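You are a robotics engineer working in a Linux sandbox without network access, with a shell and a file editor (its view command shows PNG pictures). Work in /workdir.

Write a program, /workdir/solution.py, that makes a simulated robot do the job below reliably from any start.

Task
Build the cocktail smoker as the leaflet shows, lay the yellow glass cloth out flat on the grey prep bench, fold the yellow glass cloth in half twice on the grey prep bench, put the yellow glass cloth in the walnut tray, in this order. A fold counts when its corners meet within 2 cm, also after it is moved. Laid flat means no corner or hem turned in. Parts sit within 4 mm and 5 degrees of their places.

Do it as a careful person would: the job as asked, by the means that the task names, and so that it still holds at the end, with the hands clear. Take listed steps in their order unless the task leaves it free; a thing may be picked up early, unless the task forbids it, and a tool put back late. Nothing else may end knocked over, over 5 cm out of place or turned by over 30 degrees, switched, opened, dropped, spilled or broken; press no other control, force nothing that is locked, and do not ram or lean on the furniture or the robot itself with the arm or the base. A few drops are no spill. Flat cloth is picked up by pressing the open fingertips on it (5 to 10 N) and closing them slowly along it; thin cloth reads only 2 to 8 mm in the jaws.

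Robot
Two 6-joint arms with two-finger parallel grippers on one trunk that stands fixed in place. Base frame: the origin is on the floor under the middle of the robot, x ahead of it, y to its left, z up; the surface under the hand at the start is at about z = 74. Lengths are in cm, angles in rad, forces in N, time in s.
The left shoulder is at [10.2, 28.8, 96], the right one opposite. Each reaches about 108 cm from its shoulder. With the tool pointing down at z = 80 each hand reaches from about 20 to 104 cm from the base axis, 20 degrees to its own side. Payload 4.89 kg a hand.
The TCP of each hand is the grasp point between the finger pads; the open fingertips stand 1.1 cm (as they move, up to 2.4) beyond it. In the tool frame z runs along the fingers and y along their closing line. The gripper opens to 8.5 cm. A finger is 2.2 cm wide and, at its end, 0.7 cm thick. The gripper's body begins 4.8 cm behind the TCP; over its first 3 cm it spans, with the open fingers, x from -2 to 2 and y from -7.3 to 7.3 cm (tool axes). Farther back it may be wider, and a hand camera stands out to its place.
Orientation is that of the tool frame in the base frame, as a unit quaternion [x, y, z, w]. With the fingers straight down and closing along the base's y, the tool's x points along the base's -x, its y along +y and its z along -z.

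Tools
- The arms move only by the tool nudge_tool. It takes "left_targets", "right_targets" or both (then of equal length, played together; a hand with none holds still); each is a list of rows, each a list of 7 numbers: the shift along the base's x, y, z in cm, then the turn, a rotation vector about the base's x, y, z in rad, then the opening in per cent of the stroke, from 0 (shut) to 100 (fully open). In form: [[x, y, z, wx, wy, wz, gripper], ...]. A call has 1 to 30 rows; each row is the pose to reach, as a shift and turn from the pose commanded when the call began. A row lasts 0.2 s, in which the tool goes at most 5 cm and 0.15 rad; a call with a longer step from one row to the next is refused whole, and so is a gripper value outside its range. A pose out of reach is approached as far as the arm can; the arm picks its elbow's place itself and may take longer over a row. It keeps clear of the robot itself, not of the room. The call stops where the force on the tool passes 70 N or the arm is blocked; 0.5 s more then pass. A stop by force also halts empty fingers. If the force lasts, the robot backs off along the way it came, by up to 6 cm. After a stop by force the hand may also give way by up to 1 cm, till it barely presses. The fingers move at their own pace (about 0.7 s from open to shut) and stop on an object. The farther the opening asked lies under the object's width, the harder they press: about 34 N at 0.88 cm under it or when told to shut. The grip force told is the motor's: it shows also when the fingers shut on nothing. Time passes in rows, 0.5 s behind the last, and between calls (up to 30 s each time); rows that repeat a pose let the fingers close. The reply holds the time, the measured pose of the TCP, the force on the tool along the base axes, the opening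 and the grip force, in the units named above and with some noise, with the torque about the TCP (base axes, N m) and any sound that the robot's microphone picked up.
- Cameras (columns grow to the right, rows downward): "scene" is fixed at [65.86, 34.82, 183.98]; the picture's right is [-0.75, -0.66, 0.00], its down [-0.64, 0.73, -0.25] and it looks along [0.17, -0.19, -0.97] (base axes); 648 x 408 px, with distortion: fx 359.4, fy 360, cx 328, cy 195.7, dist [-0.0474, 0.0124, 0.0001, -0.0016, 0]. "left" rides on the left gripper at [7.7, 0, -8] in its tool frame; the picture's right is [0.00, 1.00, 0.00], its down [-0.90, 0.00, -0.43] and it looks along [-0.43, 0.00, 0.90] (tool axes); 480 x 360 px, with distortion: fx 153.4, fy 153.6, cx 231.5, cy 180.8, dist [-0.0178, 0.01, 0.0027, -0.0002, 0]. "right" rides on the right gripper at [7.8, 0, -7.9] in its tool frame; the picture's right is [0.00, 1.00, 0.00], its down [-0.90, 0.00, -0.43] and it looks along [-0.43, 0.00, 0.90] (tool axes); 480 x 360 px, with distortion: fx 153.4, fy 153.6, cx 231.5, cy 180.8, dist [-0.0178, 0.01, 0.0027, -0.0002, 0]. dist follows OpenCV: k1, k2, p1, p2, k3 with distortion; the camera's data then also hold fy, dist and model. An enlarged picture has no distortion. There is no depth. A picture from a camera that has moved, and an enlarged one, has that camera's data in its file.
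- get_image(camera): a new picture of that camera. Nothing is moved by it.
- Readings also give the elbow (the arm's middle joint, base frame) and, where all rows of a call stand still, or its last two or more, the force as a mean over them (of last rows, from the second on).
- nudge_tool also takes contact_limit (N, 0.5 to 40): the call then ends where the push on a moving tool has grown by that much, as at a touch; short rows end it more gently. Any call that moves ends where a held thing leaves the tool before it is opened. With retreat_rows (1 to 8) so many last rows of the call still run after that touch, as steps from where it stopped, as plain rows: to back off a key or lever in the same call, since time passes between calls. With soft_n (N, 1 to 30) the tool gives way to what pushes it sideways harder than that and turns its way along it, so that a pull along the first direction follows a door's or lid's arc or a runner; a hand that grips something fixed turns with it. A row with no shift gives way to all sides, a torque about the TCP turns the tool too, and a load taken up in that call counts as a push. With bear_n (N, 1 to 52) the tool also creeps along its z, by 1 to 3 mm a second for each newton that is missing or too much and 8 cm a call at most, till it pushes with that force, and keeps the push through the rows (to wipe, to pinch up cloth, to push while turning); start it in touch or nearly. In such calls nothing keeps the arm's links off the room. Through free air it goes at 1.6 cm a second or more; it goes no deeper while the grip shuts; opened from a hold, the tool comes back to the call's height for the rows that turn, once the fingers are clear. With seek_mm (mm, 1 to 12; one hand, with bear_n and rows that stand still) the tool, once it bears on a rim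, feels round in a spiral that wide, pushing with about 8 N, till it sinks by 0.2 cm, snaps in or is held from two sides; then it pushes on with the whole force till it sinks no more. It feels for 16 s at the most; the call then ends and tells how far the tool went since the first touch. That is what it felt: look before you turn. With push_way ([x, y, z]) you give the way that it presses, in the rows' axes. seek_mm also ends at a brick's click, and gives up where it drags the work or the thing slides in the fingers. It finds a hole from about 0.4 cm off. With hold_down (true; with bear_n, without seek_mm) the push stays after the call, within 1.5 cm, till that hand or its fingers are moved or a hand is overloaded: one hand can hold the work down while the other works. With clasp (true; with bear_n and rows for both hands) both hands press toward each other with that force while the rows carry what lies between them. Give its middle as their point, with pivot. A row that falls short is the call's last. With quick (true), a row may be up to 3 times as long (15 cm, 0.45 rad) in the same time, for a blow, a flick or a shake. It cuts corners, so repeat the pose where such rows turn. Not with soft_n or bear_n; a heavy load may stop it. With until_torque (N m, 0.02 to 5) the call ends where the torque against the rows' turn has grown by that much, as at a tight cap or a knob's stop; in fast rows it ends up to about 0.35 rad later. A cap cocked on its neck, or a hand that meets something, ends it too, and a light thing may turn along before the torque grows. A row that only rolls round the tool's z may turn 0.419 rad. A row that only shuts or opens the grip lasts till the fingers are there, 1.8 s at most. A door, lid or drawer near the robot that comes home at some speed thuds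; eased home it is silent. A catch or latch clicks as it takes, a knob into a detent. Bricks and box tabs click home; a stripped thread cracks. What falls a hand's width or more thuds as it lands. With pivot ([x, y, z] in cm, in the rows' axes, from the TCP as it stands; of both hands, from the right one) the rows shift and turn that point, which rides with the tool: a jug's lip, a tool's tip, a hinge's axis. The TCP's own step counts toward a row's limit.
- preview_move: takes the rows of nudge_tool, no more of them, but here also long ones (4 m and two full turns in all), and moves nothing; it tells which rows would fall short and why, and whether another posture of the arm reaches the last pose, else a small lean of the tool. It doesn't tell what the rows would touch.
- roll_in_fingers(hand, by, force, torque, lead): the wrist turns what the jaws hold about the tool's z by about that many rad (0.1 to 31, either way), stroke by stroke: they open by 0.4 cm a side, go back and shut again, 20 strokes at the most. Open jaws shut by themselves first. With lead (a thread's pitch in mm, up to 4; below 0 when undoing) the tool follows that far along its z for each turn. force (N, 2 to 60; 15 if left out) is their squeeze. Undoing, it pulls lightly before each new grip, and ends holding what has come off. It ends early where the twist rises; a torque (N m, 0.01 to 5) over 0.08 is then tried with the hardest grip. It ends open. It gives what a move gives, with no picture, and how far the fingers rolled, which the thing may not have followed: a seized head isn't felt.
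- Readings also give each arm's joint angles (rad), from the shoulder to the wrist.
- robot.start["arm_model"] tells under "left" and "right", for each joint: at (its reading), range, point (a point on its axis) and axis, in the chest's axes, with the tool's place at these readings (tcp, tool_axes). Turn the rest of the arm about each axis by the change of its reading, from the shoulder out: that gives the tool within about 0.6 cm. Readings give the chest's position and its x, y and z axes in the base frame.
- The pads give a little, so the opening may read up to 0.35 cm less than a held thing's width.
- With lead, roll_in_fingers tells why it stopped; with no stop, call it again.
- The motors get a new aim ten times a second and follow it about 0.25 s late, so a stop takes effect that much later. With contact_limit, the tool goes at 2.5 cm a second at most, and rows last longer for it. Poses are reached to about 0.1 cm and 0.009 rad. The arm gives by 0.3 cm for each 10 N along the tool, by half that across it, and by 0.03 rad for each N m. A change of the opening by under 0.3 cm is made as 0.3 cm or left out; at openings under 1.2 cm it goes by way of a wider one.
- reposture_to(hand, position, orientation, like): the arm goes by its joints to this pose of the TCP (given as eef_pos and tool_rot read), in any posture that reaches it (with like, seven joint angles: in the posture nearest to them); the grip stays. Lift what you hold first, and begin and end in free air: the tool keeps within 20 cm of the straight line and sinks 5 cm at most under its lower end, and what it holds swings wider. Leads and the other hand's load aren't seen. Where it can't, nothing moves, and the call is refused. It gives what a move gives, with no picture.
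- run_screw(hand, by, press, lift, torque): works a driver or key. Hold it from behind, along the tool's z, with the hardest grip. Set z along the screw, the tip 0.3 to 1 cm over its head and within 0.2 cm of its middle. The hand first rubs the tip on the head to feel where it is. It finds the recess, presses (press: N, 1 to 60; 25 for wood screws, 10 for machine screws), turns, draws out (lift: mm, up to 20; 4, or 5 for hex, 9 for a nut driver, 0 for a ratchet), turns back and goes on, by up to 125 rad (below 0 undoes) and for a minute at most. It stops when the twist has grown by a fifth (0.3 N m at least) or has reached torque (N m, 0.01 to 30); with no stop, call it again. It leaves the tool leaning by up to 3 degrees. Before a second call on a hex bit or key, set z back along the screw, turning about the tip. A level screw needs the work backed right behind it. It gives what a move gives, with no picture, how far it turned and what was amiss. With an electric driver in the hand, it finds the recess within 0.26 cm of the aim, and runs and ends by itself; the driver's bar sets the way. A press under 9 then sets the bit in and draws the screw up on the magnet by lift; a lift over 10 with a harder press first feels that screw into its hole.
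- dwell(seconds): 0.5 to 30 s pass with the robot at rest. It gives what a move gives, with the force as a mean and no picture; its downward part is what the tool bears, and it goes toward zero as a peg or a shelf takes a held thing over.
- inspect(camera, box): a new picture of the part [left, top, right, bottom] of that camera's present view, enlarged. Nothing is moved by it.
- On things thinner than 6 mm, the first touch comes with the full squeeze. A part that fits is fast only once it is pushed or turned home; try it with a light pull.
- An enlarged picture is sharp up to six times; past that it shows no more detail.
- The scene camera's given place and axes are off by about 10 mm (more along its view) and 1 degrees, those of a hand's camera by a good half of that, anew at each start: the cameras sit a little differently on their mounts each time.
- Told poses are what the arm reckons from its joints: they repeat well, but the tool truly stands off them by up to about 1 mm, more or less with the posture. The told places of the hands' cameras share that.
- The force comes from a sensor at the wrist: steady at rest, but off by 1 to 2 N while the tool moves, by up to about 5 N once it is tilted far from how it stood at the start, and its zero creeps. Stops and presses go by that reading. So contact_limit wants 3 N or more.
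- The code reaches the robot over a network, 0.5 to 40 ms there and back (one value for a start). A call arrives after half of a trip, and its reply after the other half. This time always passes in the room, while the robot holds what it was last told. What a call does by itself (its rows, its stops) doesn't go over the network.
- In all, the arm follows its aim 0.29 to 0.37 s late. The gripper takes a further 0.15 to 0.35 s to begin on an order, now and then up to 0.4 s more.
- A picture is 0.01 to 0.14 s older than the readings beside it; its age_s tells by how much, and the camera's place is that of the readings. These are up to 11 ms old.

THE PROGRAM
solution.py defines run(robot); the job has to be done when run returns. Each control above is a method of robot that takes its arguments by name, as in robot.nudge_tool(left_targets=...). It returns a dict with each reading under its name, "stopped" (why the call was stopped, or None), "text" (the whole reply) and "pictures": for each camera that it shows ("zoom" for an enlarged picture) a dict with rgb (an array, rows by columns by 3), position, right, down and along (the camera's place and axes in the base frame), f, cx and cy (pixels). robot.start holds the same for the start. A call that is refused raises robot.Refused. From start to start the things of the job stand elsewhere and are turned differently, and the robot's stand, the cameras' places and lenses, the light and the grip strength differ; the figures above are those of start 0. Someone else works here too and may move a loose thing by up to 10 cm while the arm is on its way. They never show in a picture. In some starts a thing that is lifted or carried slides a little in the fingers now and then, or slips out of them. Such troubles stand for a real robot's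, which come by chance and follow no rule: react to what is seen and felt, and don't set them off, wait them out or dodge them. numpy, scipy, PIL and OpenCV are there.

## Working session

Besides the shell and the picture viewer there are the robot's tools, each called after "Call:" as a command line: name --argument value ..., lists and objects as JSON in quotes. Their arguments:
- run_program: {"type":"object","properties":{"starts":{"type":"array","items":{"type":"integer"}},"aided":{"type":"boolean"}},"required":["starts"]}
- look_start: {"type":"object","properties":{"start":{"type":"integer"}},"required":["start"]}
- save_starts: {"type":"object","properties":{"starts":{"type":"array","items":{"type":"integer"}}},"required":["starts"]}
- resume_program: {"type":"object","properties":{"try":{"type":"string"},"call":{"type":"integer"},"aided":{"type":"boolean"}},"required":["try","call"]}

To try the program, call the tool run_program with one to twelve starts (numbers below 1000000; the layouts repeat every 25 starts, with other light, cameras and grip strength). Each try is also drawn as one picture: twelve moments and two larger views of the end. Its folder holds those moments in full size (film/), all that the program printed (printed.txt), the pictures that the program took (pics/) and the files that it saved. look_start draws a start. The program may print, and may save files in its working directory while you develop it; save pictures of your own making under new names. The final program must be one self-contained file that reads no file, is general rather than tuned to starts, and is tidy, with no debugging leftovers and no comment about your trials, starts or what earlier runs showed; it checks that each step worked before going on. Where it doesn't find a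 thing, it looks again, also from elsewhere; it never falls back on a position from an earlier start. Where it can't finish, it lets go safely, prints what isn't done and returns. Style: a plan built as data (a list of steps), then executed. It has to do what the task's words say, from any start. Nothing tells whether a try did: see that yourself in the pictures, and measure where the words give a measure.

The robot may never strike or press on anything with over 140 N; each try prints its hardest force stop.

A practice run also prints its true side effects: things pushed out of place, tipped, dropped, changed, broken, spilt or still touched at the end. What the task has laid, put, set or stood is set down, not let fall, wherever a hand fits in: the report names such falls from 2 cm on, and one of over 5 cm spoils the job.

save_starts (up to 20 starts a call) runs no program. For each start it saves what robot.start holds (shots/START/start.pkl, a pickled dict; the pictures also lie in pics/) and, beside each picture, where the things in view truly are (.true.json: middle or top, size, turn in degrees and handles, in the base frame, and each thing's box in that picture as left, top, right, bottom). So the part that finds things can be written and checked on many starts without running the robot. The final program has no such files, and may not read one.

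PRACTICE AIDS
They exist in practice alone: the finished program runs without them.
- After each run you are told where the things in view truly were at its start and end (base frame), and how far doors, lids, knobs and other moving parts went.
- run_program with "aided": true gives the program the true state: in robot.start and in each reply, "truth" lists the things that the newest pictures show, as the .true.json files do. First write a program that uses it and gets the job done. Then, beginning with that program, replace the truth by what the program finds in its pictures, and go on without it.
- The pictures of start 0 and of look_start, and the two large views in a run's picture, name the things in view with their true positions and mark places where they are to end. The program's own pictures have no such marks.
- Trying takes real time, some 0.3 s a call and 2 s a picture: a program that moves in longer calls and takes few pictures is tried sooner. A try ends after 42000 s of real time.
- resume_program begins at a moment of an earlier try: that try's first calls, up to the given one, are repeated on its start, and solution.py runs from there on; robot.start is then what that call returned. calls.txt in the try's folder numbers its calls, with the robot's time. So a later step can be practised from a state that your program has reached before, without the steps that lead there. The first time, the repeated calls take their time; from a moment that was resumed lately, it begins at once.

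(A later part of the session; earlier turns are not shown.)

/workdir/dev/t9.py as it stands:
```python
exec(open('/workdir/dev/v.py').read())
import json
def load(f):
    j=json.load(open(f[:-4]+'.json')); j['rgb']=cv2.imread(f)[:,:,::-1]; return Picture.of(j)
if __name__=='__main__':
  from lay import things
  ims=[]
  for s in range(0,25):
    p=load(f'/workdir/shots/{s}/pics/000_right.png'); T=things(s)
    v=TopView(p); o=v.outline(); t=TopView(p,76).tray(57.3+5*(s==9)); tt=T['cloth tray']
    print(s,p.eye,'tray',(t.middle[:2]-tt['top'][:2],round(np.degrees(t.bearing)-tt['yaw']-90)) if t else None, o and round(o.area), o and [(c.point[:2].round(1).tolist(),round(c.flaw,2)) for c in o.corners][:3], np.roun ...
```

```bash
cd /workdir && cat src/f_view.py src/b_picture.py src/c_parts.py
```

```text
# ---------------------------------------------------------------- seeing the cloth and the tray

CLOTH = vec(39.5, 27.3)
TRAY, TRAY_SEEN_AT = vec(31.0, 25.0), BENCH + 2
QUADRANTS = np.array([(1, 1), (-1, 1), (-1, -1), (1, -1)])


@dataclass(frozen=True)
class Box:
    """A rectangle on the bench; its long side, size[0], runs along its bearing."""
    middle: np.ndarray
    bearing: float
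    size: np.ndarray

    @property
    def axes(self):
        return np.array([heading(self.bearing), heading(self.bearing + np.pi / 2)])

    @property
    def corners(self):
        return self.middle + QUADRANTS * self.size / 2 @ self.axes

    def excess(self, points):
        """How far points lie outside the rectangle; below zero inside it."""
        return (np.abs((points - self.middle) @ self.axes.T) - self.size / 2).max(-1)


@dataclass(frozen=True)
class Corner:
    """A corner of an outline, the bearing into the cloth there, and how unlike a hemmed corner it is."""
    point: np.ndarray
    inward: float
    flaw: float


@dataclass(frozen=True)
class Outline:
    """The cloth's outline from above, as evenly spaced points in anticlockwise order."""
    rim: np.ndarray
    SPACING = 0.1

    @staticmethod
    def through(points):
        points = ndimage.gaussian_filter1d(points, 1.0, axis=0, mode="wrap")
        points = np.vstack([points, points[:1]])
        run = np.concatenate([[0], np.cumsum(norm(np.diff(points, axis=0)))])
        steps = np.arange(0, run[-1], Outline.SPACING)
        outline = Outline(np.column_stack([np.interp(steps, run, values) for values in points.T]))
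        return outline if outline.area > 0 else Outline(outline.rim[::-1])

    @cached_property
    def area(self):
        return np.cross(self.rim, np.roll(self.rim, -1, 0))[:, 2].sum() / 2

    @cached_property
    def box(self):
        """The rectangle along which most of the outline runs."""
        steps = np.roll(self.rim, -10, 0) - np.roll(self.rim, 10, 0)
        outward = bearing(steps.T) - np.pi / 2
        angle = np.angle(np.exp(4j * outward).sum()) / 4
        sides = np.round((outward - angle) / (np.pi / 2)) % 4
        normals = [heading(angle + side * np.pi / 2) for side in range(4)]
        reach = vec(*(np.median(self.rim[sides == side] @ normal) for side, normal in enumerate(normals)))
        size = reach[:2] + reach[2:]
        return Box(reach @ normals / 2 + BENCH * UP, wrap(angle + np.pi / 2 * size.argmax(), np.pi), np.sort(size)[::-1])

    @cached_property
    def misfit(self):
        """How far the outline strays from its box at the most, or stays away from a corner of it."""
        return max(np.abs(self.box.excess(self.rim)).max(), norm(self.box.corners[:, None] - self.rim).min(1).max())

    def bends(self):
        """For each sharp bend: where its straightened sides meet, their directions, and how crooked they are."""
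        count = len(self.rim)
        back, on = (np.roll(self.rim, steps, 0) - self.rim for steps in (25, -25))
        angles = np.arctan2(np.cross(on, back)[:, 2], (on * back).sum(1)) % (2 * np.pi)
        for i in np.flatnonzero((angles == ndimage.minimum_filter1d(angles, 30, mode="wrap")) & (angles < 2.3)):
            runs = [self.rim[(i + sign * np.arange(5, 33)) % count] for sign in (-1, 1)]
            middles = [run.mean(0) for run in runs]
            sides = [unit(np.linspace(-1, 1, len(run)) @ run) for run in runs]
            crooked = max(np.cross(run, side)[:, 2].std() for run, side in zip(runs, sides))
            sine = np.cross(*sides)[2]
            if sine < -0.5:
                yield middles[0] + sides[0] * np.cross(middles[1] - middles[0], sides[1])[2] / sine, sides, crooked


class TopView:
    """A picture redrawn as a map of one level over the bench."""
    CELL = 0.15
    X, Y = np.arange(48, 112, CELL), np.arange(-70, 70, CELL)

    def __init__(self, picture, z=BENCH + 0.2):
        self.grid = np.dstack([*np.meshgrid(self.X, self.Y, indexing="ij"), np.full((len(self.X), len(self.Y)), z)])
        self.seen = picture.shows(self.grid)
        self.light, self.red, self.yellow = np.moveaxis(sample(picture.shades, picture.pixels(self.grid)), 2, 0)
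        self.dye = self.yellow - 1.3 * self.red
        self.dye -= np.percentile(self.dye[self.seen], 45)
        self.cloth = (self.dye > 0.2) & self.seen

    def values(self, shade, points):
        return sample(shade, (points[..., [1, 0]] - vec(self.Y[0], self.X[0])) / self.CELL)

    @cached_property
    def corners(self):
        """The outline's bends, those first that look most like a hemmed corner which lies flat and free."""
        corners, steps = [], np.arange(0.5, 3.6, self.CELL)
        for point, sides, crooked in self.outline.bends() if self.outline else ():
            patch = point + steps[:, None, None] * sides[0] + steps[:, None] * sides[1]
            faded = np.median(self.dye[self.cloth]) - self.values(self.dye, patch).min()
            flaws = (abs(angle_between(*sides) - np.pi / 2) / 0.45, crooked / 0.06,
                     self.values(self.light, patch).std() / 0.03, faded / 0.25)
            corners.append(Corner(point, bearing(sum(sides)), sum(flaws)))
        return sorted(corners, key=lambda corner: corner.flaw)

    @cached_property
    def outline(self):
        """The outline of the largest yellow patch, if there is one of some size."""
        contours = cv2.findContours(self.cloth.astype(np.uint8), cv2.RETR_EXTERNAL, cv2.CHAIN_APPROX_NONE)[0]
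        columns, rows = max(contours, key=cv2.contourArea, default=np.zeros((1, 1, 2), int))[:, 0].T
        outline = Outline.through(at_height(self.grid[0, 0], BENCH) + self.CELL * np.column_stack([rows, columns, 0 * rows]))
        return outline if len(rows) > 200 and outline.area > 60 else None

    def far_end(self, guess, width):
        """The middle of the far end of a piece so wide, and the piece's bearing, if that end lies near a guess."""
        rim = self.outline.rim - guess if self.outline else np.zeros((0, 3))
        course = unit(np.roll(rim, -5, 0) - np.roll(rim, 5, 0))
        end = rim[(np.abs(rim[:, 1]) < 0.3 * width) & (np.abs(rim[:, 0]) < 5) & (course[:, 1] > 0.92)]
        if len(end) * Outline.SPACING < 0.35 * width:
            return None
        slope, x = np.polyfit(end[:, 1], end[:, 0], 1)
        side = rim[(np.abs(rim[:, 1] - width / 2) < 4) & (np.abs(rim[:, 0] - x + 4.5) < 2.5) & (course[:, 0] < -0.9)]
        if len(side) * Outline.SPACING < 3:
            return None
        y = np.median(side[:, 1] + slope * (side[:, 0] - x)) - width / 2
        return guess + vec(x + slope * y, y, 0), -slope

    def free_strip(self, y):
        """The bench's near edge, and the span of y round that one in which nothing but the cloth lies."""
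        red, yellow = (shade - np.median(shade[self.seen & ~self.cloth]) for shade in (self.red, self.yellow))
        wooden = (red > 0.07) & (yellow < 2.5 * red) & self.seen
        taken = ndimage.binary_opening(wooden & ~ndimage.binary_dilation(self.cloth, iterations=12), iterations=2)
        band = np.abs(self.Y - y) < 12
        floor = taken[:, band].sum(1) > 0.5 * self.seen[:, band].sum(1)
        edge = self.X[floor & (self.X < 70)].max(initial=55)
        blocked = self.Y[taken[(self.X > edge + 3) & (self.X < edge + CLOTH[0] + 3)].sum(0) > 6]
        return edge, blocked[blocked < y].max(initial=y - 25), blocked[blocked > y].min(initial=y + 25)

    def tray(self, edge):
        """The tray's box, if a walnut patch of its size shows beyond the bench's near edge; the cloth may hide some."""
        step, on_bench = 2, self.seen & (self.X > edge + 0.5)[:, None]
        bare = on_bench & ~self.cloth & (self.light > np.percentile(self.light[on_bench & ~self.cloth], 65))
        red, yellow = (shade - np.median(shade[bare]) for shade in (self.red, self.yellow))
        walnut = (red > 0.09) & (red < 0.55) & (yellow > 0) & (yellow < red + 0.1)
        walnut = np.where(ndimage.binary_dilation(self.cloth, iterations=3), 0.7, walnut) * on_bench
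        walnut = walnut[::step, ::step].astype(np.float32)
        offsets = np.dstack([*np.mgrid[-80:81, -80:81], np.zeros((161, 161))]) * step * self.CELL
        fits = []
        for angle in np.radians(np.arange(-90, 90, 3)):
            outside = Box(0, angle, TRAY).excess(offsets)
            on, off = np.clip(-outside, 0, 1), np.clip(outside, 0, 1) * (outside < 2.5)
            response = cv2.filter2D(walnut, -1, on / on.sum() - off / off.sum(), borderType=cv2.BORDER_CONSTANT)
            fits.append((response.max(), angle, self.grid[::step, ::step].reshape(-1, 3)[response.argmax()]))
        likeness, angle, middle = max(fits, key=lambda entry: entry[0])
        return Box(at_height(middle, BENCH), angle, TRAY) if likeness > 0.55 else None

# ---------------------------------------------------------------- pictures

@dataclass
class Picture:
    """A picture without distortion; the columns of axes are its right, down and along."""
    rgb: np.ndarray
    eye: np.ndarray
    axes: np.ndarray
    f: float
    centre: np.ndarray

    @staticmethod
    def of(shot):
        axes = Rotation.from_matrix(np.column_stack([shot[k] for k in ("right", "down", "along")])).as_matrix()
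        return Picture(np.asarray(shot["rgb"]), vec(*shot["position"]), axes, shot["f"], vec(shot["cx"], shot["cy"]))

    def mounted(self, error):
        """The picture with its camera's place corrected by a shift and a turn in its own axes."""
        return replace(self, eye=self.eye + self.axes @ error[:3], axes=self.axes @ turn(error[3:]))

    def pixels(self, points):
        local = (points - self.eye) @ self.axes
        return self.centre + self.f * local[..., :2] / np.maximum(local[..., 2:], 0.1)

    def on_level(self, pixels, z):
        """Where the rays through pixels meet the height z."""
        flat = (np.asarray(pixels, float) - self.centre) / self.f
        rays = np.concatenate([flat, np.ones_like(flat[..., :1])], -1) @ self.axes.T
        return self.eye + rays * (z - self.eye[2]) / rays[..., 2:]

    def shows(self, points):
        pixels = self.pixels(points)
        return ((pixels > 1) & (pixels < np.array(self.rgb.shape[1::-1]) - 2)).all(-1)

    @cached_property
    def edges(self):
        """Thin edges, each as its strength (0 to 1) times the unit vector of twice its bearing."""
        smooth = cv2.GaussianBlur(np.sqrt(self.rgb.astype(np.float32) + 10), (0, 0), 1.0)
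        dx, dy = (cv2.Sobel(smooth, cv2.CV_32F, i, 1 - i) / 8 for i in (1, 0))
        tensor = np.dstack([(dx * dx - dy * dy).mean(2), (2 * dx * dy).mean(2)])
        soft = np.hypot(*(cv2.GaussianBlur(d, (0, 0), 3.5) for d in (dx, dy)))
        crisp = np.sqrt(norm(tensor)) - np.sqrt((soft ** 2).mean(2))
        faint = max(0.04, 4 * np.sqrt(np.median(norm(tensor))))
        dx, dy = ((d * 30 / faint).astype(np.int16) for d in (dx, dy))
        strength = (cv2.Canny(dx, dy, 20, 30, L2gradient=True) > 0) * (crisp / faint - 0.4).clip(0, 1)
        return (unit(tensor) * strength[..., None]).astype(np.float32)

    @cached_property
    def shades(self):
        """Lightness, red over green and green over blue, as logarithms."""
        log = np.log(cv2.GaussianBlur(self.rgb.astype(np.float32), (0, 0), 0.8) + 4)
        return np.dstack([log.mean(2), log[..., 0] - log[..., 1], log[..., 1] - log[..., 2]])

    @cached_property
    def tints(self):
        """The shades against the grey of the bench, for a picture that shows mostly bench."""
        return self.shades - np.median(self.shades[::4, ::4], axis=(0, 1))


def sample(image, pixels):
    """An image's values at a grid of pixels; zero outside it."""
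    return cv2.remap(image, pixels.astype(np.float32), None, cv2.INTER_LINEAR)


def mosaic(plain, tiles):
    """Joins enlarged pictures of one view, at the exposure of that view's plain picture."""
    f = tiles[0].f
    corners = np.array([((vec(*t.rgb.shape[1::-1]) - 1) * k - t.centre) * f / t.f for t in tiles for k in (0, 1)])
    centre = -corners.min(0)
    size = (corners.max(0) + centre).astype(int)
    grid = np.dstack(np.meshgrid(np.arange(size[0]), np.arange(size[1]))) - centre
    joined = sample(plain.rgb.astype(np.float32), grid * plain.f / f + plain.centre)
    for tile in tiles:
        pixels = grid * tile.f / f + tile.centre
        inside = ((pixels >= 0) & (pixels <= vec(*tile.rgb.shape[1::-1]) - 1)).all(-1)
        values = sample(tile.rgb.astype(np.float32), pixels)[inside]
        joined[inside] = values * np.median(joined[inside][::7] / (values[::7] + 1), axis=0)
    return replace(tiles[0], rgb=joined.clip(0, 255).astype(np.uint8), centre=centre)


# ---------------------------------------------------------------- the smoker's parts, and finding them

@dataclass(frozen=True)
class Part:
    """A turned part. Its profile lists corners (radius, height, rounding), up the outside first.
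    From above it shows as a ring or disc (inner radius, outer radius, height) of pixels that have its looks,
    and it counts as found where close pictures show the share proof of its outline.
    Fallen on its side, it rests with its axis at the angle lying from the vertical."""
    name: str
    profile: tuple
    spot: tuple
    looks: Callable
    proof: float
    lying: float = np.pi / 2

    @property
    def height(self):
        return max(corner[1] for corner in self.profile)

    @property
    def radius(self):
        return max(corner[0] for corner in self.profile)

    @cached_property
    def solid(self):
        """Its section, a little thinned, by height and radius in cells of 0.1 mm."""
        mask = np.zeros((1000, 1000), np.uint8)
        cv2.fillPoly(mask, [np.round(100 * np.array(self.profile)[:, :2]).astype(np.int32) + [0, 100]], 1)
        return ndimage.distance_transform_edt(mask) > 2 + 42 * max(corner[2] for corner in self.profile)


@dataclass
class Pose:
    """Where a part is. Support is the share of its outline that the pictures show there, in the direction in
    which they show least; evidence counts the outline's points that are shown against those that are not."""
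    foot: np.ndarray
    axis: np.ndarray
    support: float = 0.0
    evidence: float = -np.inf

    def at(self, height):
        return self.foot + height * self.axis

    @property
    def tilt(self):
        return angle_between(self.axis, UP)


def golden(light, red, yellow):
    return yellow > 0.25


def dark_line(light, red, yellow):
    return (ndimage.grey_closing(light, 9) - light > 0.25) & (yellow < 0.2)


def oaken(light, red, yellow):
    return (red > 0.2) & (yellow > 0.15) & (yellow < 0.6)


def glinting(light, red, yellow):
    contrast = ndimage.maximum_filter(light, 9) - ndimage.minimum_filter(light, 9)
    return (contrast / 0.4).clip(0, 1) * (yellow < 0.06) * (red < 0.06)


def dark_brown(light, red, yellow):
    return (light < -0.3) & (red > 0.06) & (yellow < 0.18)


RING = Part("slate's ring", ((3.28, 0, 0), (3.28, 0.79, 0), (3.1, 0.8, 0), (2.9, 0.56, 0), (2.9, 0, 0)),
            (2.8, 3.4, 2.1), golden, 0.75)
GLASS = Part("glass", ((2.8, 0.08, 0), (2.85, 7.42, 0), (2.61, 7.48, 0), (2.56, 1.0, 0), (0, 1.0, 0), (0, 0, 0)),
             (2.4, 3.0, 8.0), dark_line, 0.4)
TOP = Part("oak top", ((2.45, 0, 0), (2.45, 0.8, 0), (3.6, 0.8, 0), (3.6, 1.8, 0.2), (2.1, 1.82, 0),
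                       (2.1, 4.2, 0.15), (1.42, 4.2, 0), (1.28, 4.02, 0), (1.28, 0, 0)),
           (0, 3.6, 2.7), oaken, 0.55, 2.13)
CUP = Part("burner cup", ((1.05, 0, 0), (1.2, 0.17, 0), (1.2, 1.6, 0), (1.6, 1.58, 0), (1.6, 2.7, 0), (1.33, 2.7, 0),
                          (1.33, 1.9, 0), (1.03, 1.7, 0), (1.03, 0.2, 0), (0, 0.2, 0), (0, 0, 0)),
           (0, 1.6, 2.8), glinting, 0.52, 1.33)
LID = Part("lid", ((2.24, 0, 0), (2.25, 1.96, 0.3), (0, 2.0, 0), (0, 1.3, 0), (1.66, 1.3, 0), (1.66, 0.2, 0),
                   (1.82, 0, 0)),
           (0, 2.3, 1.9), dark_brown, 0.52)


COARSE, FINE = (0.4, 0.2, 0.12), (0.12, 0.06, 0.03)


def outline(part, pose, eye):
    """Points and directions of the part's edges and silhouettes that can be seen from eye, also through glass."""
    toward = eye - pose.foot
    side = unit(np.cross(pose.axis, toward + 1e-6))
    frame = np.column_stack([np.cross(side, pose.axis), side, pose.axis])
    eye = toward @ frame
    points, directions = [], []
    for (radius, z, rounding), (next_radius, next_z, _) in zip(part.profile, part.profile[1:] + part.profile[:1]):
        angles = np.linspace(0, 2 * np.pi, int(20 * radius), endpoint=False)
        radial = np.column_stack([np.cos(angles), np.sin(angles), 0 * angles])
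        along = np.cross(UP, radial)
        core = (radius - rounding) * radial + (z - rounding) * UP
        graze = unit(np.cross(along, eye - core))
        slope = (graze * (radial + UP)).sum(1, keepdims=True)
        points.append(core + rounding * np.where(np.abs(slope) >= 1, graze * np.sign(slope), unit(radial + UP)))
        directions.append(along)
        if abs(next_radius - radius) < 0.1 and radius < eye[0]:
            heights = np.arange(z + 0.15, next_z - 0.1, 0.3)[:, None]
            radii = radius + (next_radius - radius) * (heights - z) / (next_z - z)
            for angle in np.arccos(radius / eye[0]) * vec(1, -1):
                points.append(radii * heading(angle) + heights * UP)
                directions.append(np.tile(UP, (len(heights), 1)))
    points, directions = np.concatenate(points), np.concatenate(directions)
    rays = points[:, None] + unit(eye - points)[:, None] * np.arange(0.1, 8, 0.15)[:, None]
    cells = (100 * np.stack([rays[..., 2] + 1, norm(rays[..., :2])])).astype(int).clip(0, 999)
    seen = ~part.solid[cells[0], cells[1]].any(1) | (part is GLASS)
    return pose.foot + points[seen] @ frame.T, directions[seen] @ frame.T


def edge_offsets(picture, points, directions, blur):
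    """For each point, the direction in which it moves across its edge in the picture,
    how far the picture's edge lies off that way, and how clearly it shows."""
    rays = points - picture.eye
    across = unit(np.cross(directions, rays))
    pixels = picture.pixels(points)
    tangent = unit(picture.pixels(points + 0.01 * directions) - pixels)
    normal = tangent[:, ::-1] * [1, -1]
    pixels_per_cm = ((picture.pixels(points + 0.01 * across) - pixels) * normal).sum(1) / 0.01
    width = max(1.2, blur * np.median(np.abs(pixels_per_cm)))
    steps = np.arange(-int(2.5 * width), int(2.5 * width) + 1)
    edges = sample(picture.edges, pixels[:, None] + steps[:, None] * normal[:, None])
    twice = np.column_stack([normal[:, 0] ** 2 - normal[:, 1] ** 2, 2 * normal[:, 0] * normal[:, 1]])
    agreement = (unit(edges) * twice[:, None]).sum(2).clip(0) ** 4
    weights = norm(edges) * agreement * np.exp(-0.5 * (steps / width) ** 2)
    total = weights.sum(1)
    return across, weights @ steps / (total + 1e-6) / pixels_per_cm, np.minimum(total / 0.6, 1)


def fit(part, pictures, pose, blurs=FINE, tilting=True, floor=0.0):
    """Draws a pose onto the edges in the pictures, from coarse to fine; what lies below floor is hidden."""
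    for blur in np.repeat(blurs, 4):
        middle = pose.at(part.height / 2)
        rows, offsets, weights = [], [], []
        for picture in pictures:
            points, directions = outline(part, pose, picture.eye)
            bare = points[:, 2] > floor
            seen = picture.shows(points) & bare
            if seen.sum() < 0.4 * bare.sum() + 10:
                return Pose(pose.foot, pose.axis)
            across, offset, weight = edge_offsets(picture, points[seen], directions[seen], blur)
            rows.append(np.hstack([across, np.cross(points[seen] - middle, across) * tilting]))
            offsets.append(offset)
            weights.append(weight)
        rows, offsets, weights = (np.concatenate(x) for x in (rows, offsets, weights))
        step = np.linalg.solve(rows.T * weights @ rows + 0.3 * np.eye(6), rows.T * weights @ offsets)
        axis = turn(step[3:]) @ pose.axis
        pose = Pose(middle + step[:3] - axis * part.height / 2, axis)
    across, even = rows[:, :3], 0.03 * len(rows) * np.eye(3)
    support = linalg.eigvalsh(across.T * weights @ across + weights.mean() * even, across.T @ across + even)[0]
    return replace(pose, support=support, evidence=len(rows) * (2 * support - 1))


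CELL = 0.15


def left_bench(height):
    """A grid of points at a height over the part of the bench where the left arm works."""
    x, y = np.meshgrid(np.arange(52, 112, CELL), np.arange(-10, 90, CELL), indexing="ij")
    return np.dstack([x, y, np.full_like(x, BENCH + height)])


def spots(grid, likeness, inner, outer, count):
    """The places within reach where a likeness over a grid forms the best ring or disc, each with how good."""
    r = norm(np.dstack(np.mgrid[-45:46, -45:46])) * CELL
    on, off = (r >= inner) & (r < outer), (r < inner - 0.6) | (r > outer + 0.6) & (r < outer + 1.8)
    response = cv2.filter2D(likeness.astype(np.float32), -1, on / on.sum() - off / off.sum())
    response *= norm((grid - ARM_BASE[LEFT])[..., :2]) < 103
    peaks = (response == ndimage.maximum_filter(response, 25)) & (response > 0.06)
    best = np.argsort(-response[peaks])[:count]
    return zip(grid[peaks][best], response[peaks][best])


def like_places(part, picture):
    """Places that look like the part, each with how much, and the height along the part's axis that shows there."""
    inner, outer, height = part.spot
    grid = left_bench(height)
    likeness = sample(part.looks(*np.moveaxis(picture.tints, 2, 0)).astype(np.float32), picture.pixels(grid))
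    return [(*spot, min(height - 0.5, part.height)) for spot in spots(grid, likeness, inner, outer, 3)]


def changed_places(part, picture, earlier):
    """The same for places where something of the part's size has come or gone since an earlier picture."""
    grid = left_bench(part.radius)
    change = norm(sample(picture.tints, picture.pixels(grid)) - sample(earlier.tints, earlier.pixels(grid)))
    changed = ndimage.binary_closing((change > 0.12) & picture.shows(grid) & earlier.shows(grid), iterations=3)
    return [(*spot, part.height / 2) for spot in spots(grid, changed, 0, max(part.radius, part.height / 2), 6)]


def bare_place(picture):
    """A place with plain bench all round it, handy for the left arm."""
    grid = left_bench(0)
    light, red, yellow = np.moveaxis(sample(picture.tints, picture.pixels(grid)), 2, 0)
    room = CELL * ndimage.distance_transform_edt((np.hypot(red, yellow) < 0.1) & (light > -0.5) & picture.shows(grid))
    merit = np.minimum(room, 11) - 0.1 * norm((grid - vec(74, 50, BENCH)) * [2, 1, 0])
    return grid.reshape(-1, 3)[merit.argmax()]


def attitudes(part):
    """The axes from which a fit starts: standing on either end, also aslant on an edge, and lying."""
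    standing = [UP] + [leaning(0.3, toward) for toward in np.arange(4) * np.pi / 2]
    lying = [leaning(part.lying, toward) for toward in np.arange(12) * np.pi / 6]
    return [UP] if part is RING else standing + [-axis for axis in standing] + lying


def lowest_point(part, pose):
    return min(pose.at(z)[2] - radius * np.sin(pose.tilt) for radius, z, _ in part.profile)


def resting(part, axis, picture, point, height):
    """The part on the bench with that axis, so that the picture shows its axis at that height on point."""
    z = BENCH + 0.45 - lowest_point(part, Pose(-height * axis, axis))
    return Pose(picture.on_level(picture.pixels(point), z) - height * axis, axis)


def best_fit(part, pictures, guesses, floor=0.0):
    """The best pose that the guesses lead to."""
    tilting, blurs = part is not RING, np.array(COARSE) * min(1, part.radius / 2.5)
    rough = sorted((fit(part, pictures, guess, blurs, tilting, floor) for guess in guesses), key=lambda p: -p.evidence)
    return max((fit(part, pictures, pose, FINE, tilting, floor) for pose in rough[:4] + guesses[:1]),
               key=lambda pose: pose.evidence)


def search(part, pictures, earlier=()):
    """Likely poses of a part anywhere on the bench, best first; earlier holds older pictures from the same places."""
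    places = [(picture, *place) for picture in pictures for place in like_places(part, picture)]
    places += [(picture, *place) for picture, old in zip(pictures, earlier) for place in changed_places(part, picture, old)]
    found = []
    for picture, point, likeness, height in places:
        if part is RING:
            pose = best_fit(part, [picture], [Pose(point - part.height * UP, UP)])
        else:
            guesses = [resting(part, axis, picture, point, height) for axis in attitudes(part)]
            pose = best_fit(part, [p for p in pictures if p is picture or p.shows(point)], guesses)
        if pose.support > 0.5 * part.proof:
            found.append((pose.support * likeness ** 0.5, pose))
    poses = [pose for _, pose in sorted(found, key=lambda entry: -entry[0])]
    return [pose for i, pose in enumerate(poses) if all(norm(pose.foot - other.foot) > 3 for other in poses[:i])]


def mount_error(pictures, rings):
    """The error of a hand camera's mount that reconciles where its pictures show one and the same ring.
    Also gives the ring's pose and the largest disagreement left, in cm."""
    rows, values = [], []
    for picture, ring in zip(pictures, rings):
        seen = (ring.at(RING.height) - picture.eye) @ picture.axes
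        trust = np.eye(3) - 0.85 * np.outer(unit(seen), unit(seen))
        rows.append(trust @ np.column_stack([np.eye(3), np.cross(np.eye(3), seen).T, -picture.axes.T, seen]))
        values.append(-trust @ (seen + picture.eye @ picture.axes))
    rows, values = np.vstack(rows), np.concatenate(values)
    keep_small = np.diag([0.025] * 3 + [2.0] * 3 + [0] * 3 + [5.0])
    solution = np.linalg.solve(rows.T @ rows + keep_small ** 2, rows.T @ values)
    return solution[:6], Pose(solution[6:9] - RING.height * UP, UP), np.abs(rows @ solution - values).max()
```

```bash
cd /workdir && cat dev/u11.py; echo ----; cat dev/r17.py; echo ----; cat dev/r4.py; echo ---; cat dev/dbg.py; echo ---; cat dev/dbg2.py; echo ---; cat dev/r11.py; echo ---; cat dev/r24.py; cat dev/b.sh
```

```text
exec(open('/workdir/dev/t9.py').read().split("if __name__")[0])
import re,pickle
def tip_of(f):
    j=json.load(open(f[:-4]+'.json')); r,d,a=(np.array(j[k]) for k in('right','down','along'))
    return j
rows=[]
for d,al in [(d,0.3) for d in sorted(glob.glob('/workdir/runs/081_start*'))]+[(d,0.05) for d in sorted(glob.glob('/workdir/runs/086_start*'))]:
    s=d.split('start')[-1]; L=open(d+'/log.txt').read().split('\n')
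    I=[i for i,l in enumerate(L) if '] far [' in l]
    if len(I)!=2: continue
    fs=[f[:-5]+'.png' for f in sorted(glob.glob(d+'/pics/*_zoom.json')) if (j:=json.load(open(f)))['position'][2]<104 and j['position'][0]<70 and j['f']<400 and j['along'][1]<-0.1 and j['along'][2]<-0.7]
    i=I[1]; m=re.search(r'far \[(.*?)\] \(array\(\[(.*?)\]\), np.float64\((.*?)\)\) (\[\[.*)',L[i]); far=np.array(eval('['+m[2]+']')); b=float(m[3]); C=np.array(eval(m[4])); gy=float(m[1].split()[1])
    e=[l for l in L[:i] if 'EDGE' in l][-1]; box=np.array(eval(re.search(r'(\[\[.*?\]\])',e)[1])); w=norm(box[1]-box[2]); bb=bearing(box[0]-box[1])
    lk=[l for l in L[:i] if 'look area' in l][-1]; C0=np.array(eval(re.search(r'TRUE \((\[\[.*\]\])',lk)[1]))
    lk=[l for l in L[i:] if 'look area' in l][0]; C2=np.array(eval(re.search(r'TRUE \((\[\[.*\]\])',lk)[1]))
    eye=np.array(json.load(open(fs[-1][:-4]+'.json'))['position'])
    half=eye[1]-gy
    f1=[l for l in L if 'FOLD' in l][0]
    rows.append((s,al,w,half,C0[0,1]-box[2,1],C0[1,1]-box[2,1],C0[3,1]-box[3,1],C[0,1]-(gy-half),C[1,1]-(gy-half),C[3,1]-(far[1]-w/2),b,bb,C2[0,1]-(far[1]+al-half),C2[3,1]-C[3,1],C2[0,1]-C2[3,1]-al,C2[1,1]-C2[3,1]-al,C2[2,1]-C2[3,1],C[2,2]-74.1))
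print('start  al     w   eye-y  c0-box c1-box c3-box | c0-hand c1-hand | c3-side  far_b  box_b | c0f-hand c3drift | e0 e1 (no allowance) c2-c3 z2')
for r in sorted(rows,key=lambda r:r[14]): print(r[0].ljust(5),*[f'{x:6.2f}' for x in r[1:]])
pickle.dump(rows,open('/workdir/dev/f2.pkl','wb'))
----
_run=run
def added(s,r,f): log('ADDED',f.part.name)
hook(Smoker,'add',added)
hook(Smoker,'pick',lambda s,r,part,g,p,**k:log('PICK',part.name,r is not None))
def built(s):
    SPY.get_image(camera='scene'); log('SMOKER',stack_errors() if AIDED() else ''); CHECK[0]=1
hook(Cloth,'choose_place',lambda s,r:pickle.dump((s.arms.mount[LEFT],s.edge,s.room,s.stack,s.place.middle),open(f'/workdir/dev/state_{START}.pkl','wb')),built)
def run(robot):
    global SPY
    robot=SPY=Spy(robot)
    try: _run(robot)
    except Exception as e: print('CRASH',repr(e)); log(traceback.format_exc())
----

def begin(robot):
    global SPY
    robot=SPY=Spy(robot)
    arms=Arms(robot); smoker=Smoker(arms); cloth=Cloth(arms,smoker); f=f'/workdir/dev/state_{START}.pkl'
    if (robot.start['time']>1 or P.get('quick')) and os.path.exists(f):
        arms.mount[LEFT],cloth.edge,cloth.room,cloth.stack,m=pickle.load(open(f,'rb')); cloth.place=Box(m,0,CLOTH); cloth.lane=cloth.free_y(min(5,cloth.stack[1]-31),CLOTH[1]/2+2); return cloth
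    arms.travel(RIGHT,PARKED[RIGHT])
    robot.get_image(camera='scene'); slate=vec(*SPY.truth['serving slate']['centre'])
    smoker.true_camera(Pose(at_height(slate,75.4),UP))
    cloth.choose_place()
    try: pickle.dump((arms.mount[LEFT],cloth.edge,cloth.room,cloth.stack,cloth.place.middle),open(f,'wb'))
    except Exception as e: log(e)
    return cloth
def rel(pairs):
    C,_=corners_true(); return ' '.join(str(np.round(C[i]-C[j],1)) for i,j in pairs)
def links(hand,aim):
    sg=SIDE[hand]; B=ARM_BASE[hand]; z=aim.axes[:,2]
    W3=aim.tcp-24.2*z; w=W3-B
    u=heading(bearing(w)+sg*np.arcsin(13.3/norm(w[:2]))); s=-sg*np.cross(UP,u)
    a5=unit(np.cross(z,np.cross(UP,u))); W2=W3-10*a5; W1=W2-13.3*s
    d=W1-B; r=min(norm(d),81.69); al=np.arctan2(d[2],d@u)+np.arccos((42.5**2+r*r-39.2**2)/(2*42.5*r))
    E=B+42.5*(np.cos(al)*u+np.sin(al)*UP)
    P=aim.point
    return {'upper':(B+13.8*s,E+13.8*s,5.4),'elbow':(E+16*s,E,6.2),'fore':(E+.7*s,W1+.7*s,4.2),'w1':(W1-2*s,W2,4.2),'w2':(W2-3*a5,W3,4.2),
            'w3':(W3-3*z,aim.tcp-11*z,4.2),'grip':(P(vec(0,-4.5,-7)),P(vec(0,4.5,-7)),2.5),'cam':(P(vec(0,0,-9)),P(vec(7.7,0,-9)),2.8),'fing':(P(vec(0,0,-5)),P(vec(0,0,1)),1.4)}
T=np.linspace(0,1,25)[:,None]
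def gap(aims):
    L,R=(links(h,aims[h]) for h in HANDS)
    return min((round(float(norm((a+T*(b-a))[:,None]-(c+T*(d-c))).min()-r-q),1),k,m) for k,(a,b,r) in L.items() for m,(c,d,q) in R.items())
def stackgap(aims,xy):
    out=[]
    for h in aims:
        for k,(a,b,r) in links(h,aims[h]).items():
            p=a+T*(b-a); out.append((round(float((distance_to_cylinder(p,Pose(vec(*xy,74),UP),4.8,14.4)-r).min()),1),h,k))
    return min(out)

_play=Arms.play
def play(self,rows,**o):
    n=max(map(len,rows.values())); g=[];k=[]
    sl=SPY.truth.get('serving slate')
    for i in list(range(0,n,2))+[n-1]:
        a={h:rows[h][i][0] if h in rows else self.aim[h] for h in HANDS}
        g.append(gap(a))
        if sl and CHECK[0]: k.append(stackgap(a,sl['centre'][:2]))
    if min(g)[0]<3.5: log('   ARMGAP',min(g))
    if k and min(k)[0]<3: log('   STACKGAP',min(k))
    return _play(self,rows,**o)
Arms.play=play
CHECK=[0]
---


import time, traceback, pickle
np.set_printoptions(precision=2, suppress=True, linewidth=170)
class Spy:
    def __init__(s, robot):
        s.robot=robot; s.start=robot.start; s.Refused=robot.Refused; s.truth={}; s.t0=time.time(); s.time=0; s.n=0; s.last=None; s.see(robot.start)
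        s.log=open('log.txt','w')
    def see(s,r):
        for x in r.get('truth') or []: s.truth[x['name']]=x
        s.time=r.get('time',s.time); s.last=r
        return r
    def __getattr__(s,name):
        def f(**kw):
            r=s.see(getattr(s.robot,name)(**kw))
            if name not in('get_image','inspect','preview_move'): s.n+=1
            if r.get('stopped') and 'as much as was asked' not in r['stopped']: log('   STOP',r['stopped'][:150])
            if name=='nudge_tool' and 'out of reach' in r['text']: log('   SHORT',[l for l in r['text'].split('\n') if 'out of reach' in l],[f.name for f in traceback.extract_stack()[-9:-1]])
            if 'sound' in r or 'thud' in r.get('text',''): log('   SOUND',[l for l in r['text'].split('\n') if 'sound' in l or 'thud' in l])
            return r
        return f
SPY=None
def log(*a): print(f"[{SPY.time:4.0f} #{SPY.n}]",*a,file=SPY.log,flush=True)
TRUE={'glass':'small rocks glass','oak top':'oak smoker top','burner cup':'steel burner cup','lid':'dark smoker lid',"slate's ring":'serving slate'}
def note(tag,part,pose,*more):
    x=SPY.truth.get(TRUE[part.name]); m=pose.at(part.height/2)
    t=f" err {m-np.array(x['centre'])} tilt {x['tilt']}" if x and tag!='lowered' else ''
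    log(f"{tag:8s}{part.name:12s} {m} t{np.degrees(pose.tilt):.0f} s{pose.support:.2f}{t}",*[np.round(v,2) for v in more])
FITS=FITTINGS
def stack_errors():
    t=SPY.truth; b=np.array(t['serving slate']['centre'])
    return ' '.join(f"{np.array(t[TRUE[f.part.name]]['centre'])-b}/{t[TRUE[f.part.name]]['tilt']}" for f in FITS)
import os
START=int(os.getcwd().split('start')[-1]); NPIC=[0]
def corners_true():
    c=SPY.truth['yellow glass cloth']; return np.array(c['own_corners']),c['lies_open']
def gaps():
    C,_=corners_true(); return [round(float(norm(C[i]-C[j])),1) for i,j in ((0,1),(2,3),(0,3),(1,2),(0,2),(1,3))]
def trace(tag,*a):
    if tag in('pinched','lifted','turned','laid','eased','packet'):
        SPY.get_image(camera='scene'); C,o=corners_true(); a=(*a,C.tolist(),o)
    log(tag,*[np.round(x,2) if isinstance(x,(float,np.ndarray)) else x for x in a])
def show(v):
    o=v.outline
    C,op=corners_true()
    if o is None: return log('no outline')
    log(f'look area {o.area:.0f} box {o.box.middle[:2]} {o.box.bearing:.2f} {o.box.size}',[(c.point[:2].round(1).tolist(),round(float(c.flaw),2)) for c in v.corners[:4]],'TRUE',C.tolist(),op,gaps())
---

import json
P=json.load(open('/workdir/dev/par.json'))
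def R4():
    SPY.get_image(camera='scene'); return rel([(1,0),(2,0),(3,0)])+' '+str(gaps())
def hook(cls,name,after=None,before=None):
    f=getattr(cls,name)
    def g(self,*a,**k):
        if before: before(self,*a,**k)
        try: r=f(self,*a,**k)
        except (Rumpled,Trouble) as e: log('RAISE',name,repr(e)); raise
        if after: after(self,r,*a,**k)
        return r
    setattr(cls,name,g)
def cshow(s,r,*a,**k):
    o=r.outline
    if o is None: return log('look: no outline')
    t=(corners_true()[0].tolist(),corners_true()[1]) if 'yellow glass cloth' in SPY.truth else ''
    log(f'look area {o.area:.0f} box {o.box.middle[:2]} {o.box.bearing:.2f} {o.box.size} m{o.misfit:.2f}',[(c.point[:2].round(1).tolist(),round(float(c.flaw),1)) for c in r.corners[:4]],'TRUE',t)
hook(Cloth,'view_from',cshow)
hook(Cloth,'choose_place',lambda s,r,*a:log('PLACE',s.edge,s.room,s.place.middle))
def pinched(s,r,h,c,o):
    if s.arms.grip[h]: return log('PINCH',h,'9.9')
    t=''
    if AIDED():
        SPY.get_image(camera='scene'); d=norm(corners_true()[0]-s.arms.aim[h].point(TIP*UP)); t=f"c{d.argmin()}@{d.min():.1f}"
    log('PINCH',h,s.arms.opening[h],t,s.arms.aim[h].tcp)
hook(Cloth,'take_corner',pinched)
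hook(Cloth,'spread',lambda s,r:log('SPREAD'))
hook(Cloth,'draw_in',lambda s,r:log('AREA',round(r.area)) if r.area>600 or r.misfit>2 else 0)
hook(Cloth,'put_down',before=lambda s:log('PUTDOWN',s.arms.opening))
def quality(s):
    o=s.view.outline; t=''
    if AIDED():
        C,op=corners_true(); d=[norm(C[i]-C[j]) for i,j in ((0,1),(2,3),(0,3),(1,2),(0,2),(1,3))]
        t=f"{np.round(np.array(d)-[39.5,39.5,27.3,27.3,48,48],1)} z{(C[:,2]-74.1).round(1)}"
    return f"{o.area:.0f} m{o.misfit:.2f} {t}"
hook(Cloth,'turn_over',lambda s,r:log('TURNED',quality(s)))
hook(Cloth,'shove',before=lambda s,b,m,spin,l:log('SHOVE',(m-b.middle)[:2],round(spin,2)))
hook(Cloth,'lay_flat',lambda s,r:log('FLAT',quality(s)))
hook(Cloth,'find_tray',lambda s,r:log('TRAY',r.middle[:2],round(r.bearing,2),*([SPY.truth['walnut tray']['centre'],SPY.truth['walnut tray']['yaw']+90] if 'walnut tray' in SPY.truth else [])))
AIDED=lambda:'yellow glass cloth' in SPY.truth
hook(Cloth,'take_by_faces',lambda s,r,aims,o:log('FACES',r,[s.arms.opening[h] for h in aims],R4() if AIDED() and P.get('verbose') else ''))
def layers():
    C,_=corners_true(); return ' '.join(str(np.round(C[i]-C[3],1)[:2]) for i in (2,1,0))+f" z{C[[3,2,1,0],2].argsort()}"
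def edge_hook(s,r,*a,**k):
    t=''
    if AIDED():
        C,_=corners_true(); t=C[np.argsort(C[:,0])].round(1).tolist()
    log('EDGE',np.round(s.edge-np.sort(r.corners[:,0])[:2],1),round(s.edge-s.view.outline.rim[:,0].min(),1),r.corners[:,:2].round(1).tolist(),t)
hook(Cloth,'bring_to_edge',edge_hook)
def folded(s,r,f):
    t=(rel([(1,0),(2,3)]) if f.lead else layers()) if AIDED() else ''
    log('FOLD',t,max(gaps()) if AIDED() and not f.lead else '',s.view.outline.box.size)
hook(Cloth,'fold',folded)
hook(Cloth,'put_away',lambda s,r:log('STOWED',*((layers(),max(gaps())) if AIDED() else ())))
_fe=TopView.far_end
def fe(s,g,w):
    r=_fe(s,g,w); log('far',g[:2],r,corners_true()[0].tolist() if AIDED() else ''); return r
TopView.far_end=fe
for _k in ('HEAP_PINCH','FLAT_PINCH','PINCH_INSET','FLOP'):
    if _k in P: globals()[_k]=P[_k][START%len(P[_k])] if isinstance(P[_k],list) else P[_k]
if 'arc2' in P: SECOND_FOLD=replace(SECOND_FOLD,arc=P['arc2'])
FOLDS=(FIRST_FOLD,SECOND_FOLD)
---
def run(robot):
    try:
        cloth=begin(robot); CHECK[0]=1
        steps=[cloth.lay_flat,lambda:cloth.fold(FOLDS[0]),lambda:cloth.fold(FOLDS[1]),cloth.put_away]
        if P.get('first',0): cloth.look()
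        for s in steps[P.get('first',0):P.get('last',4)]: s()
    except Exception as e: print('TROUBLE',repr(e)); log(traceback.format_exc())
---

import json
P=json.load(open('/workdir/dev/par.json'))
RNG=np.random.default_rng(START)
DATA=[]
_bf=best_fit
def best_fit(part,pictures,guesses,floor=0.0):
    r=_bf(part,pictures,guesses,floor)
    if len(pictures)==2 and pictures[0].f>600 and part is not RING:
        DATA.append((part.name,[(p.rgb,p.eye,p.axes,p.f,p.centre) for p in pictures],guesses[0].foot,guesses[0].axis,floor,dict(SPY.truth.get(TRUE[part.name],{}))))
        pickle.dump(DATA,open('data.pkl','wb')); note('fit',part,r,r.evidence)
    return r
def wrapm(name,tell):
    f=getattr(Smoker,name)
    def g(s,*a,**k):
        r=f(s,*a,**k); log(name,*tell(s,r,*a,**k)); return r
    setattr(Smoker,name,g)
def A(a): return None if a is None else (a.tcp.round(1),round(float(a.yaw),2),round(float(np.asarray(a.lean)@heading(a.yaw+np.pi/2)),2))
wrapm('plan_grasp',lambda s,r,p,g,pose:(A(r),))
wrapm('plan_setting',lambda s,r,*a:(A(r),))
wrapm('pick',lambda s,r,*a,**k:(r is not None,s.arms.opening[LEFT]))
wrapm('stays',lambda s,r,p:(p.name,r))
_feel=Arms.feel
def feel(s,*a,**k):
    r=_feel(s,*a,**k); log('feel',round(r,2)); return r
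Arms.feel=feel
def flipped(part,grip,pose): return Grip(grip.width,part.height-grip.height,grip.depth),Pose(pose.at(part.height),-pose.axis)
def topple(sm,f,inverted):
    part,arms=f.part,sm.arms
    first=sm.locate(part)
    spot=bare_place(sm.first_pictures[0])+vec(*RNG.uniform(-2,2,2),0)
    if str(START) in P.get('spot',{}): spot=vec(*P['spot'][str(START)],BENCH)
    if part is GLASS:
        held=sm.pick(part,f.grip,first,False) or sm.pick(part,f.grip,sm.locate(part),True); aim=sm.plan_setting(part,held,spot+part.height/2*UP,0); sm.carry(part,f.grip,held,aim.moved(2*UP)); arms.feel(LEFT,aim.moved(-0.4*UP),0.3)
        sm.poses[part]=Pose(spot,UP); sm.let_go(7.5)
    for stage in range(1+inverted):
        for _ in range(3):
            pose=sm.locate(part) if stage or _ or part is GLASS else first
            grip,pose=flipped(part,replace(f.foot_grip,depth=0.3) if stage or part is TOP else replace(f.grip,depth=0.4),pose)
            held=sm.pick(part,grip,pose,_>0)
            if held: break
        if stage: aim=sm.plan_setting(part,held,spot+part.height/2*UP,0)
        else:
            aim=sm.plan_setting(part,held,spot+part.radius*UP,np.pi/2)
            for _ in range(50*(not inverted)):
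                yaw=RNG.uniform(-2.6,2.6); a=Aim(spot+part.radius*UP,yaw,(aim.lean@heading(aim.yaw+np.pi/2))*heading(yaw+np.pi/2)); a=a.moved(-a.axes@held.at(part.height/2))
                if sm.clearance(a,HAND_BODY,part)>1.5 and min(spare_reach(LEFT,a),spare_reach(LEFT,a.moved(8*UP)))>2: aim=a; break
        if not sm.carry(part,grip,held,aim.moved(2*UP)): log('slipped'); break
        arms.feel(LEFT,aim.moved(-0.4*UP),0.3)
        ax=-aim.axes@held.axis; mid=aim.point(held.at(part.height/2))
        sm.poses[part]=Pose(mid-part.height/2*ax,ax); sm.let_go(min(STROKE,grip.width+1.6))
    sm.poses[part]=first
    arms.travel(LEFT,OVERVIEWS[0]); SPY.get_image(camera='left'); t=SPY.truth[TRUE[part.name]]; log('TOPPLED',part.name,t['centre'],t['tilt'],t['yaw'])
def knock(sm,arg):
    x,y,b=arg; arms=sm.arms; g=FITTINGS[0].grip
    held=sm.pick(GLASS,g,sm.locate(GLASS),False) or sm.pick(GLASS,g,sm.locate(GLASS),True)
    a=Aim(vec(x,y,BENCH+6.0),b,0.88*heading(b+np.pi/2)); log('spare',spare_reach(LEFT,a))
    arms.travel(LEFT,within_reach(LEFT,Aim(a.tcp+5*UP,b/2)),88,pace=3); arms.move(LEFT,a.moved(3*UP),a,pace=1.5); arms.jaws(STROKE,LEFT)
    arms.move(LEFT,a.moved(4*UP-2*a.axes[:,2]),pace=1.5); arms.move(LEFT,within_reach(LEFT,Aim(a.tcp+12*UP,b/2)))
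    arms.travel(LEFT,OVERVIEWS[0]); SPY.get_image(camera='left'); t=SPY.truth[TRUE['glass']]; log('TOPPLED',t['centre'],t['tilt'],t['yaw'])
def run(robot):
    global SPY
    robot=SPY=Spy(robot)
    try:
        arms=Arms(robot); sm=Smoker(arms); arms.travel(RIGHT,PARKED[RIGHT]); sm.survey()
        todo=P.get('topple',{}).get(str(START),'----')
        for k,f in enumerate(FITTINGS):
            if k==0 and str(START) in P.get('knock',{}): knock(sm,P['knock'][str(START)])
            if P.get('only')==k: return
            if todo[k]!='-':
                try: topple(sm,f,todo[k]=='i')
                except Exception as e: log('TOPPLE FAILED',repr(e)); sm.put_back()
            sm.add(f); log('ADDED',f.part.name)
        SPY.get_image(camera='scene'); log('SMOKER',stack_errors())
    except Exception as e: print('TROUBLE',repr(e)); log(traceback.format_exc())
#!/bin/bash
cat /workdir/src/[a-x]*.py /workdir/dev/dbg.py "$@" > /workdir/solution.py; python3 -m py_compile /workdir/solution.py
```

```bash
cd /workdir && python3 dev/u11.py; cat runs/086_start2021/log.txt | cut -c1-220; ls runs/086_start2021/pics | grep png | tail -70 | tr '\n' ' '; sed -n 95,175p runs/086_start2021/calls.txt | cut -c1-170
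```

```text
start  al     w   eye-y  c0-box c1-box c3-box | c0-hand c1-hand | c3-side  far_b  box_b | c0f-hand c3drift | e0 e1 (no allowance) c2-c3 z2
2017    0.05  19.80  17.39   0.20   0.20   0.80   6.86   7.06   1.30   0.06   0.01   6.94   0.40  -2.25  -1.95  -0.60   0.90
2015    0.05  19.80  17.01   0.00   0.20   0.90   6.63   7.03   1.26   0.05   0.01   7.02   0.20  -1.55  -1.35  -0.90   0.70
2022    0.05  19.80  16.59   0.10   0.00   1.00   6.69   6.69   1.41   0.02   0.01   6.65   0.10  -1.55  -1.45  -1.00   0.90
2011    0.05  19.61  16.46   0.00   0.00   0.90   6.56   6.66   1.12   0.03   0.02   6.63   0.10  -1.25  -1.05  -0.80   0.70
1016    0.30  19.70  16.73   0.30   0.00   0.60   6.98   6.68   1.08  -0.00  -0.00   6.86   0.10  -1.20  -1.30  -0.50   0.80
2010    0.05  19.70  16.62   0.30   0.10   0.80   6.99   6.79   1.17   0.01   0.01   7.09   0.10  -0.95  -1.15  -0.40   1.00
2019    0.05  19.70  16.50   0.10   0.20   0.70   6.65   6.85   0.67   0.00   0.01   6.67   0.00  -0.65  -0.55  -0.50   0.70
2024    0.05  19.70  16.58   0.20   0.10   0.50   6.91   6.81   0.58   0.02   0.01   6.86   0.00  -0.45  -0.45  -0.30   0.70
2013    0.05  19.70  16.48   0.10   0.10   0.50   6.71   6.71   0.55   0.01   0.01   6.73   0.00  -0.45  -0.25  -0.30   0.70
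1020    0.30  19.70  17.19   0.30   0.20   0.20   7.11   7.11   0.08   0.04   0.01   7.12   0.10  -0.40  -0.30  -0.20   1.00
1004    0.30  19.70  16.70   0.20   0.10   0.40   6.95   7.15   0.57   0.01   0.03   7.02   0.00  -0.40  -0.20  -0.50   1.20
1014    0.30  19.80  16.50   0.70  -0.10   0.40   7.32   6.62   0.92  -0.00   0.00   7.22   0.00  -0.30  -0.80  -0.40   0.70
2018    0.05  19.70  16.43   0.30   0.10   0.20   6.77   6.67   0.31  -0.01   0.01   6.74   0.10  -0.25  -0.25  -0.20   0.50
1001    0.30  19.71  16.54   0.30   1.10   0.40   7.01   7.91   0.55   0.05   0.03   7.03  -0.10  -0.10  -0.10  -0.20   1.10
2023    0.05  19.50  16.47   0.00   0.30   0.40   6.74   7.14   0.07   0.00   0.01   6.84   0.00   0.05   0.25  -0.20   0.80
1010    0.30  19.50  16.49   0.00   0.40   0.10   6.78   7.18  -0.11  -0.01   0.01   6.83   0.00   0.20   0.60   0.20   1.10
2012    0.05  19.50  16.40   0.20   0.40   0.10   6.74   7.04   0.03  -0.00   0.02   6.83  -0.10   0.25   0.55   0.00   0.70
1002    0.30  19.70  16.52   0.60  -0.10   0.20   7.50   6.70   0.05  -0.00   0.01   7.22   0.10   0.40  -0.00  -0.10   0.50
1005    0.30  19.50  16.49   0.10   1.20   0.20   6.86   8.06  -0.02   0.02   0.01   7.02  -0.10   0.40   1.50  -0.10   1.30
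1003    0.30  19.40  16.46   0.00  -0.10   0.20   6.69   6.49  -0.18   0.05   0.02   7.08   0.00   0.50   0.20  -0.20   1.20
[  78 #15] PICK glass True
[  99 #25] ADDED glass
[ 119 #32] PICK oak top True
[ 140 #42] ADDED oak top
[ 160 #49] PICK burner cup True
[ 161 #50]    STOP stopped in row 4 (left hand): the held thing left the tool; the commanded pose is now the measured one
[ 221 #62] PICK burner cup True
[ 256 #75] PICK burner cup True
[ 383 #95] RAISE add Trouble("the burner cup wasn't found")
[ 383 #95] PUTDOWN {'left': 8.48, 'right': 8.53}
115_zoom.png 116_zoom.png 117_zoom.png 118_zoom.png 119_zoom.png 120_zoom.png 121_left.png 124_zoom.png 125_zoom.png 126_zoom.png 127_zoom.png 128_zoom.png 129_zoom.png 130_left.png 133_zoom.png 135_zoom.png 139_zoom.png 141_zoom.png 152_zoom.png 155_zoom.png 158_zoom.png 160_zoom.png 174_zoom.png 176_zoom.png 178_zoom.png 179_zoom.png 180_zoom.png 181_zoom.png 182_zoom.png 183_zoom.png 184_left.png 187_zoom.png 188_zoom.png 189_zoom.png 190_zoom.png 191_zoom.png 192_zoom.png 193_left.png 196_zoom.png 198_zoom.png 200_zoom.png 201_zoom.png 202_zoom.png 203_zoom.png 204_zoom.png 205_zoom.png 206_left.png 208_zoom.png 209_zoom.png 210_zoom.png 211_zoom.png 212_zoom.png 213_zoom.png 214_left.png 217_zoom.png 218_zoom.png 219_zoom.png 220_zoom.png 221_zoom.png 222_zoom.png 223_left.png 225_zoom.png 226_zoom.png 227_zoom.png 228_zoom.png 229_zoom.png 230_zoom.png 231_left.png 234_zoom.png 236_zoom.png 95 173.4 s nudge_tool
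96 173.4 s inspect
97 173.4 s inspect
98 173.5 s inspect
99 173.5 s inspect
100 173.5 s inspect
101 173.5 s inspect
102 173.5 s get_image
103 176.5 s nudge_tool
104 176.5 s inspect
105 176.5 s inspect
106 176.5 s inspect
107 176.5 s inspect
108 176.5 s inspect
109 176.6 s inspect
110 176.6 s get_image
111 203.4 s nudge_tool
112 203.4 s inspect
113 207.3 s nudge_tool
114 207.3 s inspect
115 213.7 s nudge_tool
116 215.1 s nudge_tool
117 215.1 s inspect
118 218.0 s nudge_tool
119 218.0 s inspect
120 220.1 s nudge_tool
121 221.2 s nudge_tool
122 227.3 s nudge_tool
123 229.8 s nudge_tool
124 231.0 s nudge_tool
125 232.4 s nudge_tool
126 234.4 s nudge_tool
127 235.3 s nudge_tool
128 238.7 s nudge_tool
129 238.7 s inspect
130 242.6 s nudge_tool
131 242.6 s inspect
132 248.8 s nudge_tool
133 250.3 s nudge_tool
134 250.3 s inspect
135 253.0 s nudge_tool
136 253.0 s inspect
137 254.5 s nudge_tool
138 255.5 s nudge_tool
139 260.0 s nudge_tool
140 261.4 s nudge_tool
141 262.6 s nudge_tool
142 264.5 s nudge_tool
143 265.7 s nudge_tool
144 267.3 s nudge_tool
145 268.8 s nudge_tool
146 269.6 s nudge_tool
147 273.0 s nudge_tool
148 273.0 s inspect
149 276.9 s nudge_tool
150 276.9 s inspect
151 280.9 s nudge_tool
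152 280.9 s inspect
153 280.9 s inspect
154 280.9 s inspect
155 280.9 s inspect
156 281.0 s inspect
157 281.0 s inspect
158 281.0 s get_image
159 283.9 s nudge_tool
160 283.9 s inspect
161 284.0 s inspect
162 284.0 s inspect
163 284.0 s inspect
164 284.0 s inspect
165 284.0 s inspect
166 284.0 s get_image
167 311.3 s nudge_tool
168 311.3 s inspect
169 315.3 s nudge_tool
170 315.4 s inspect
171 319.9 s nudge_tool
172 319.9 s inspect
173 319.9 s inspect
174 319.9 s inspect
175 319.9 s inspect
```

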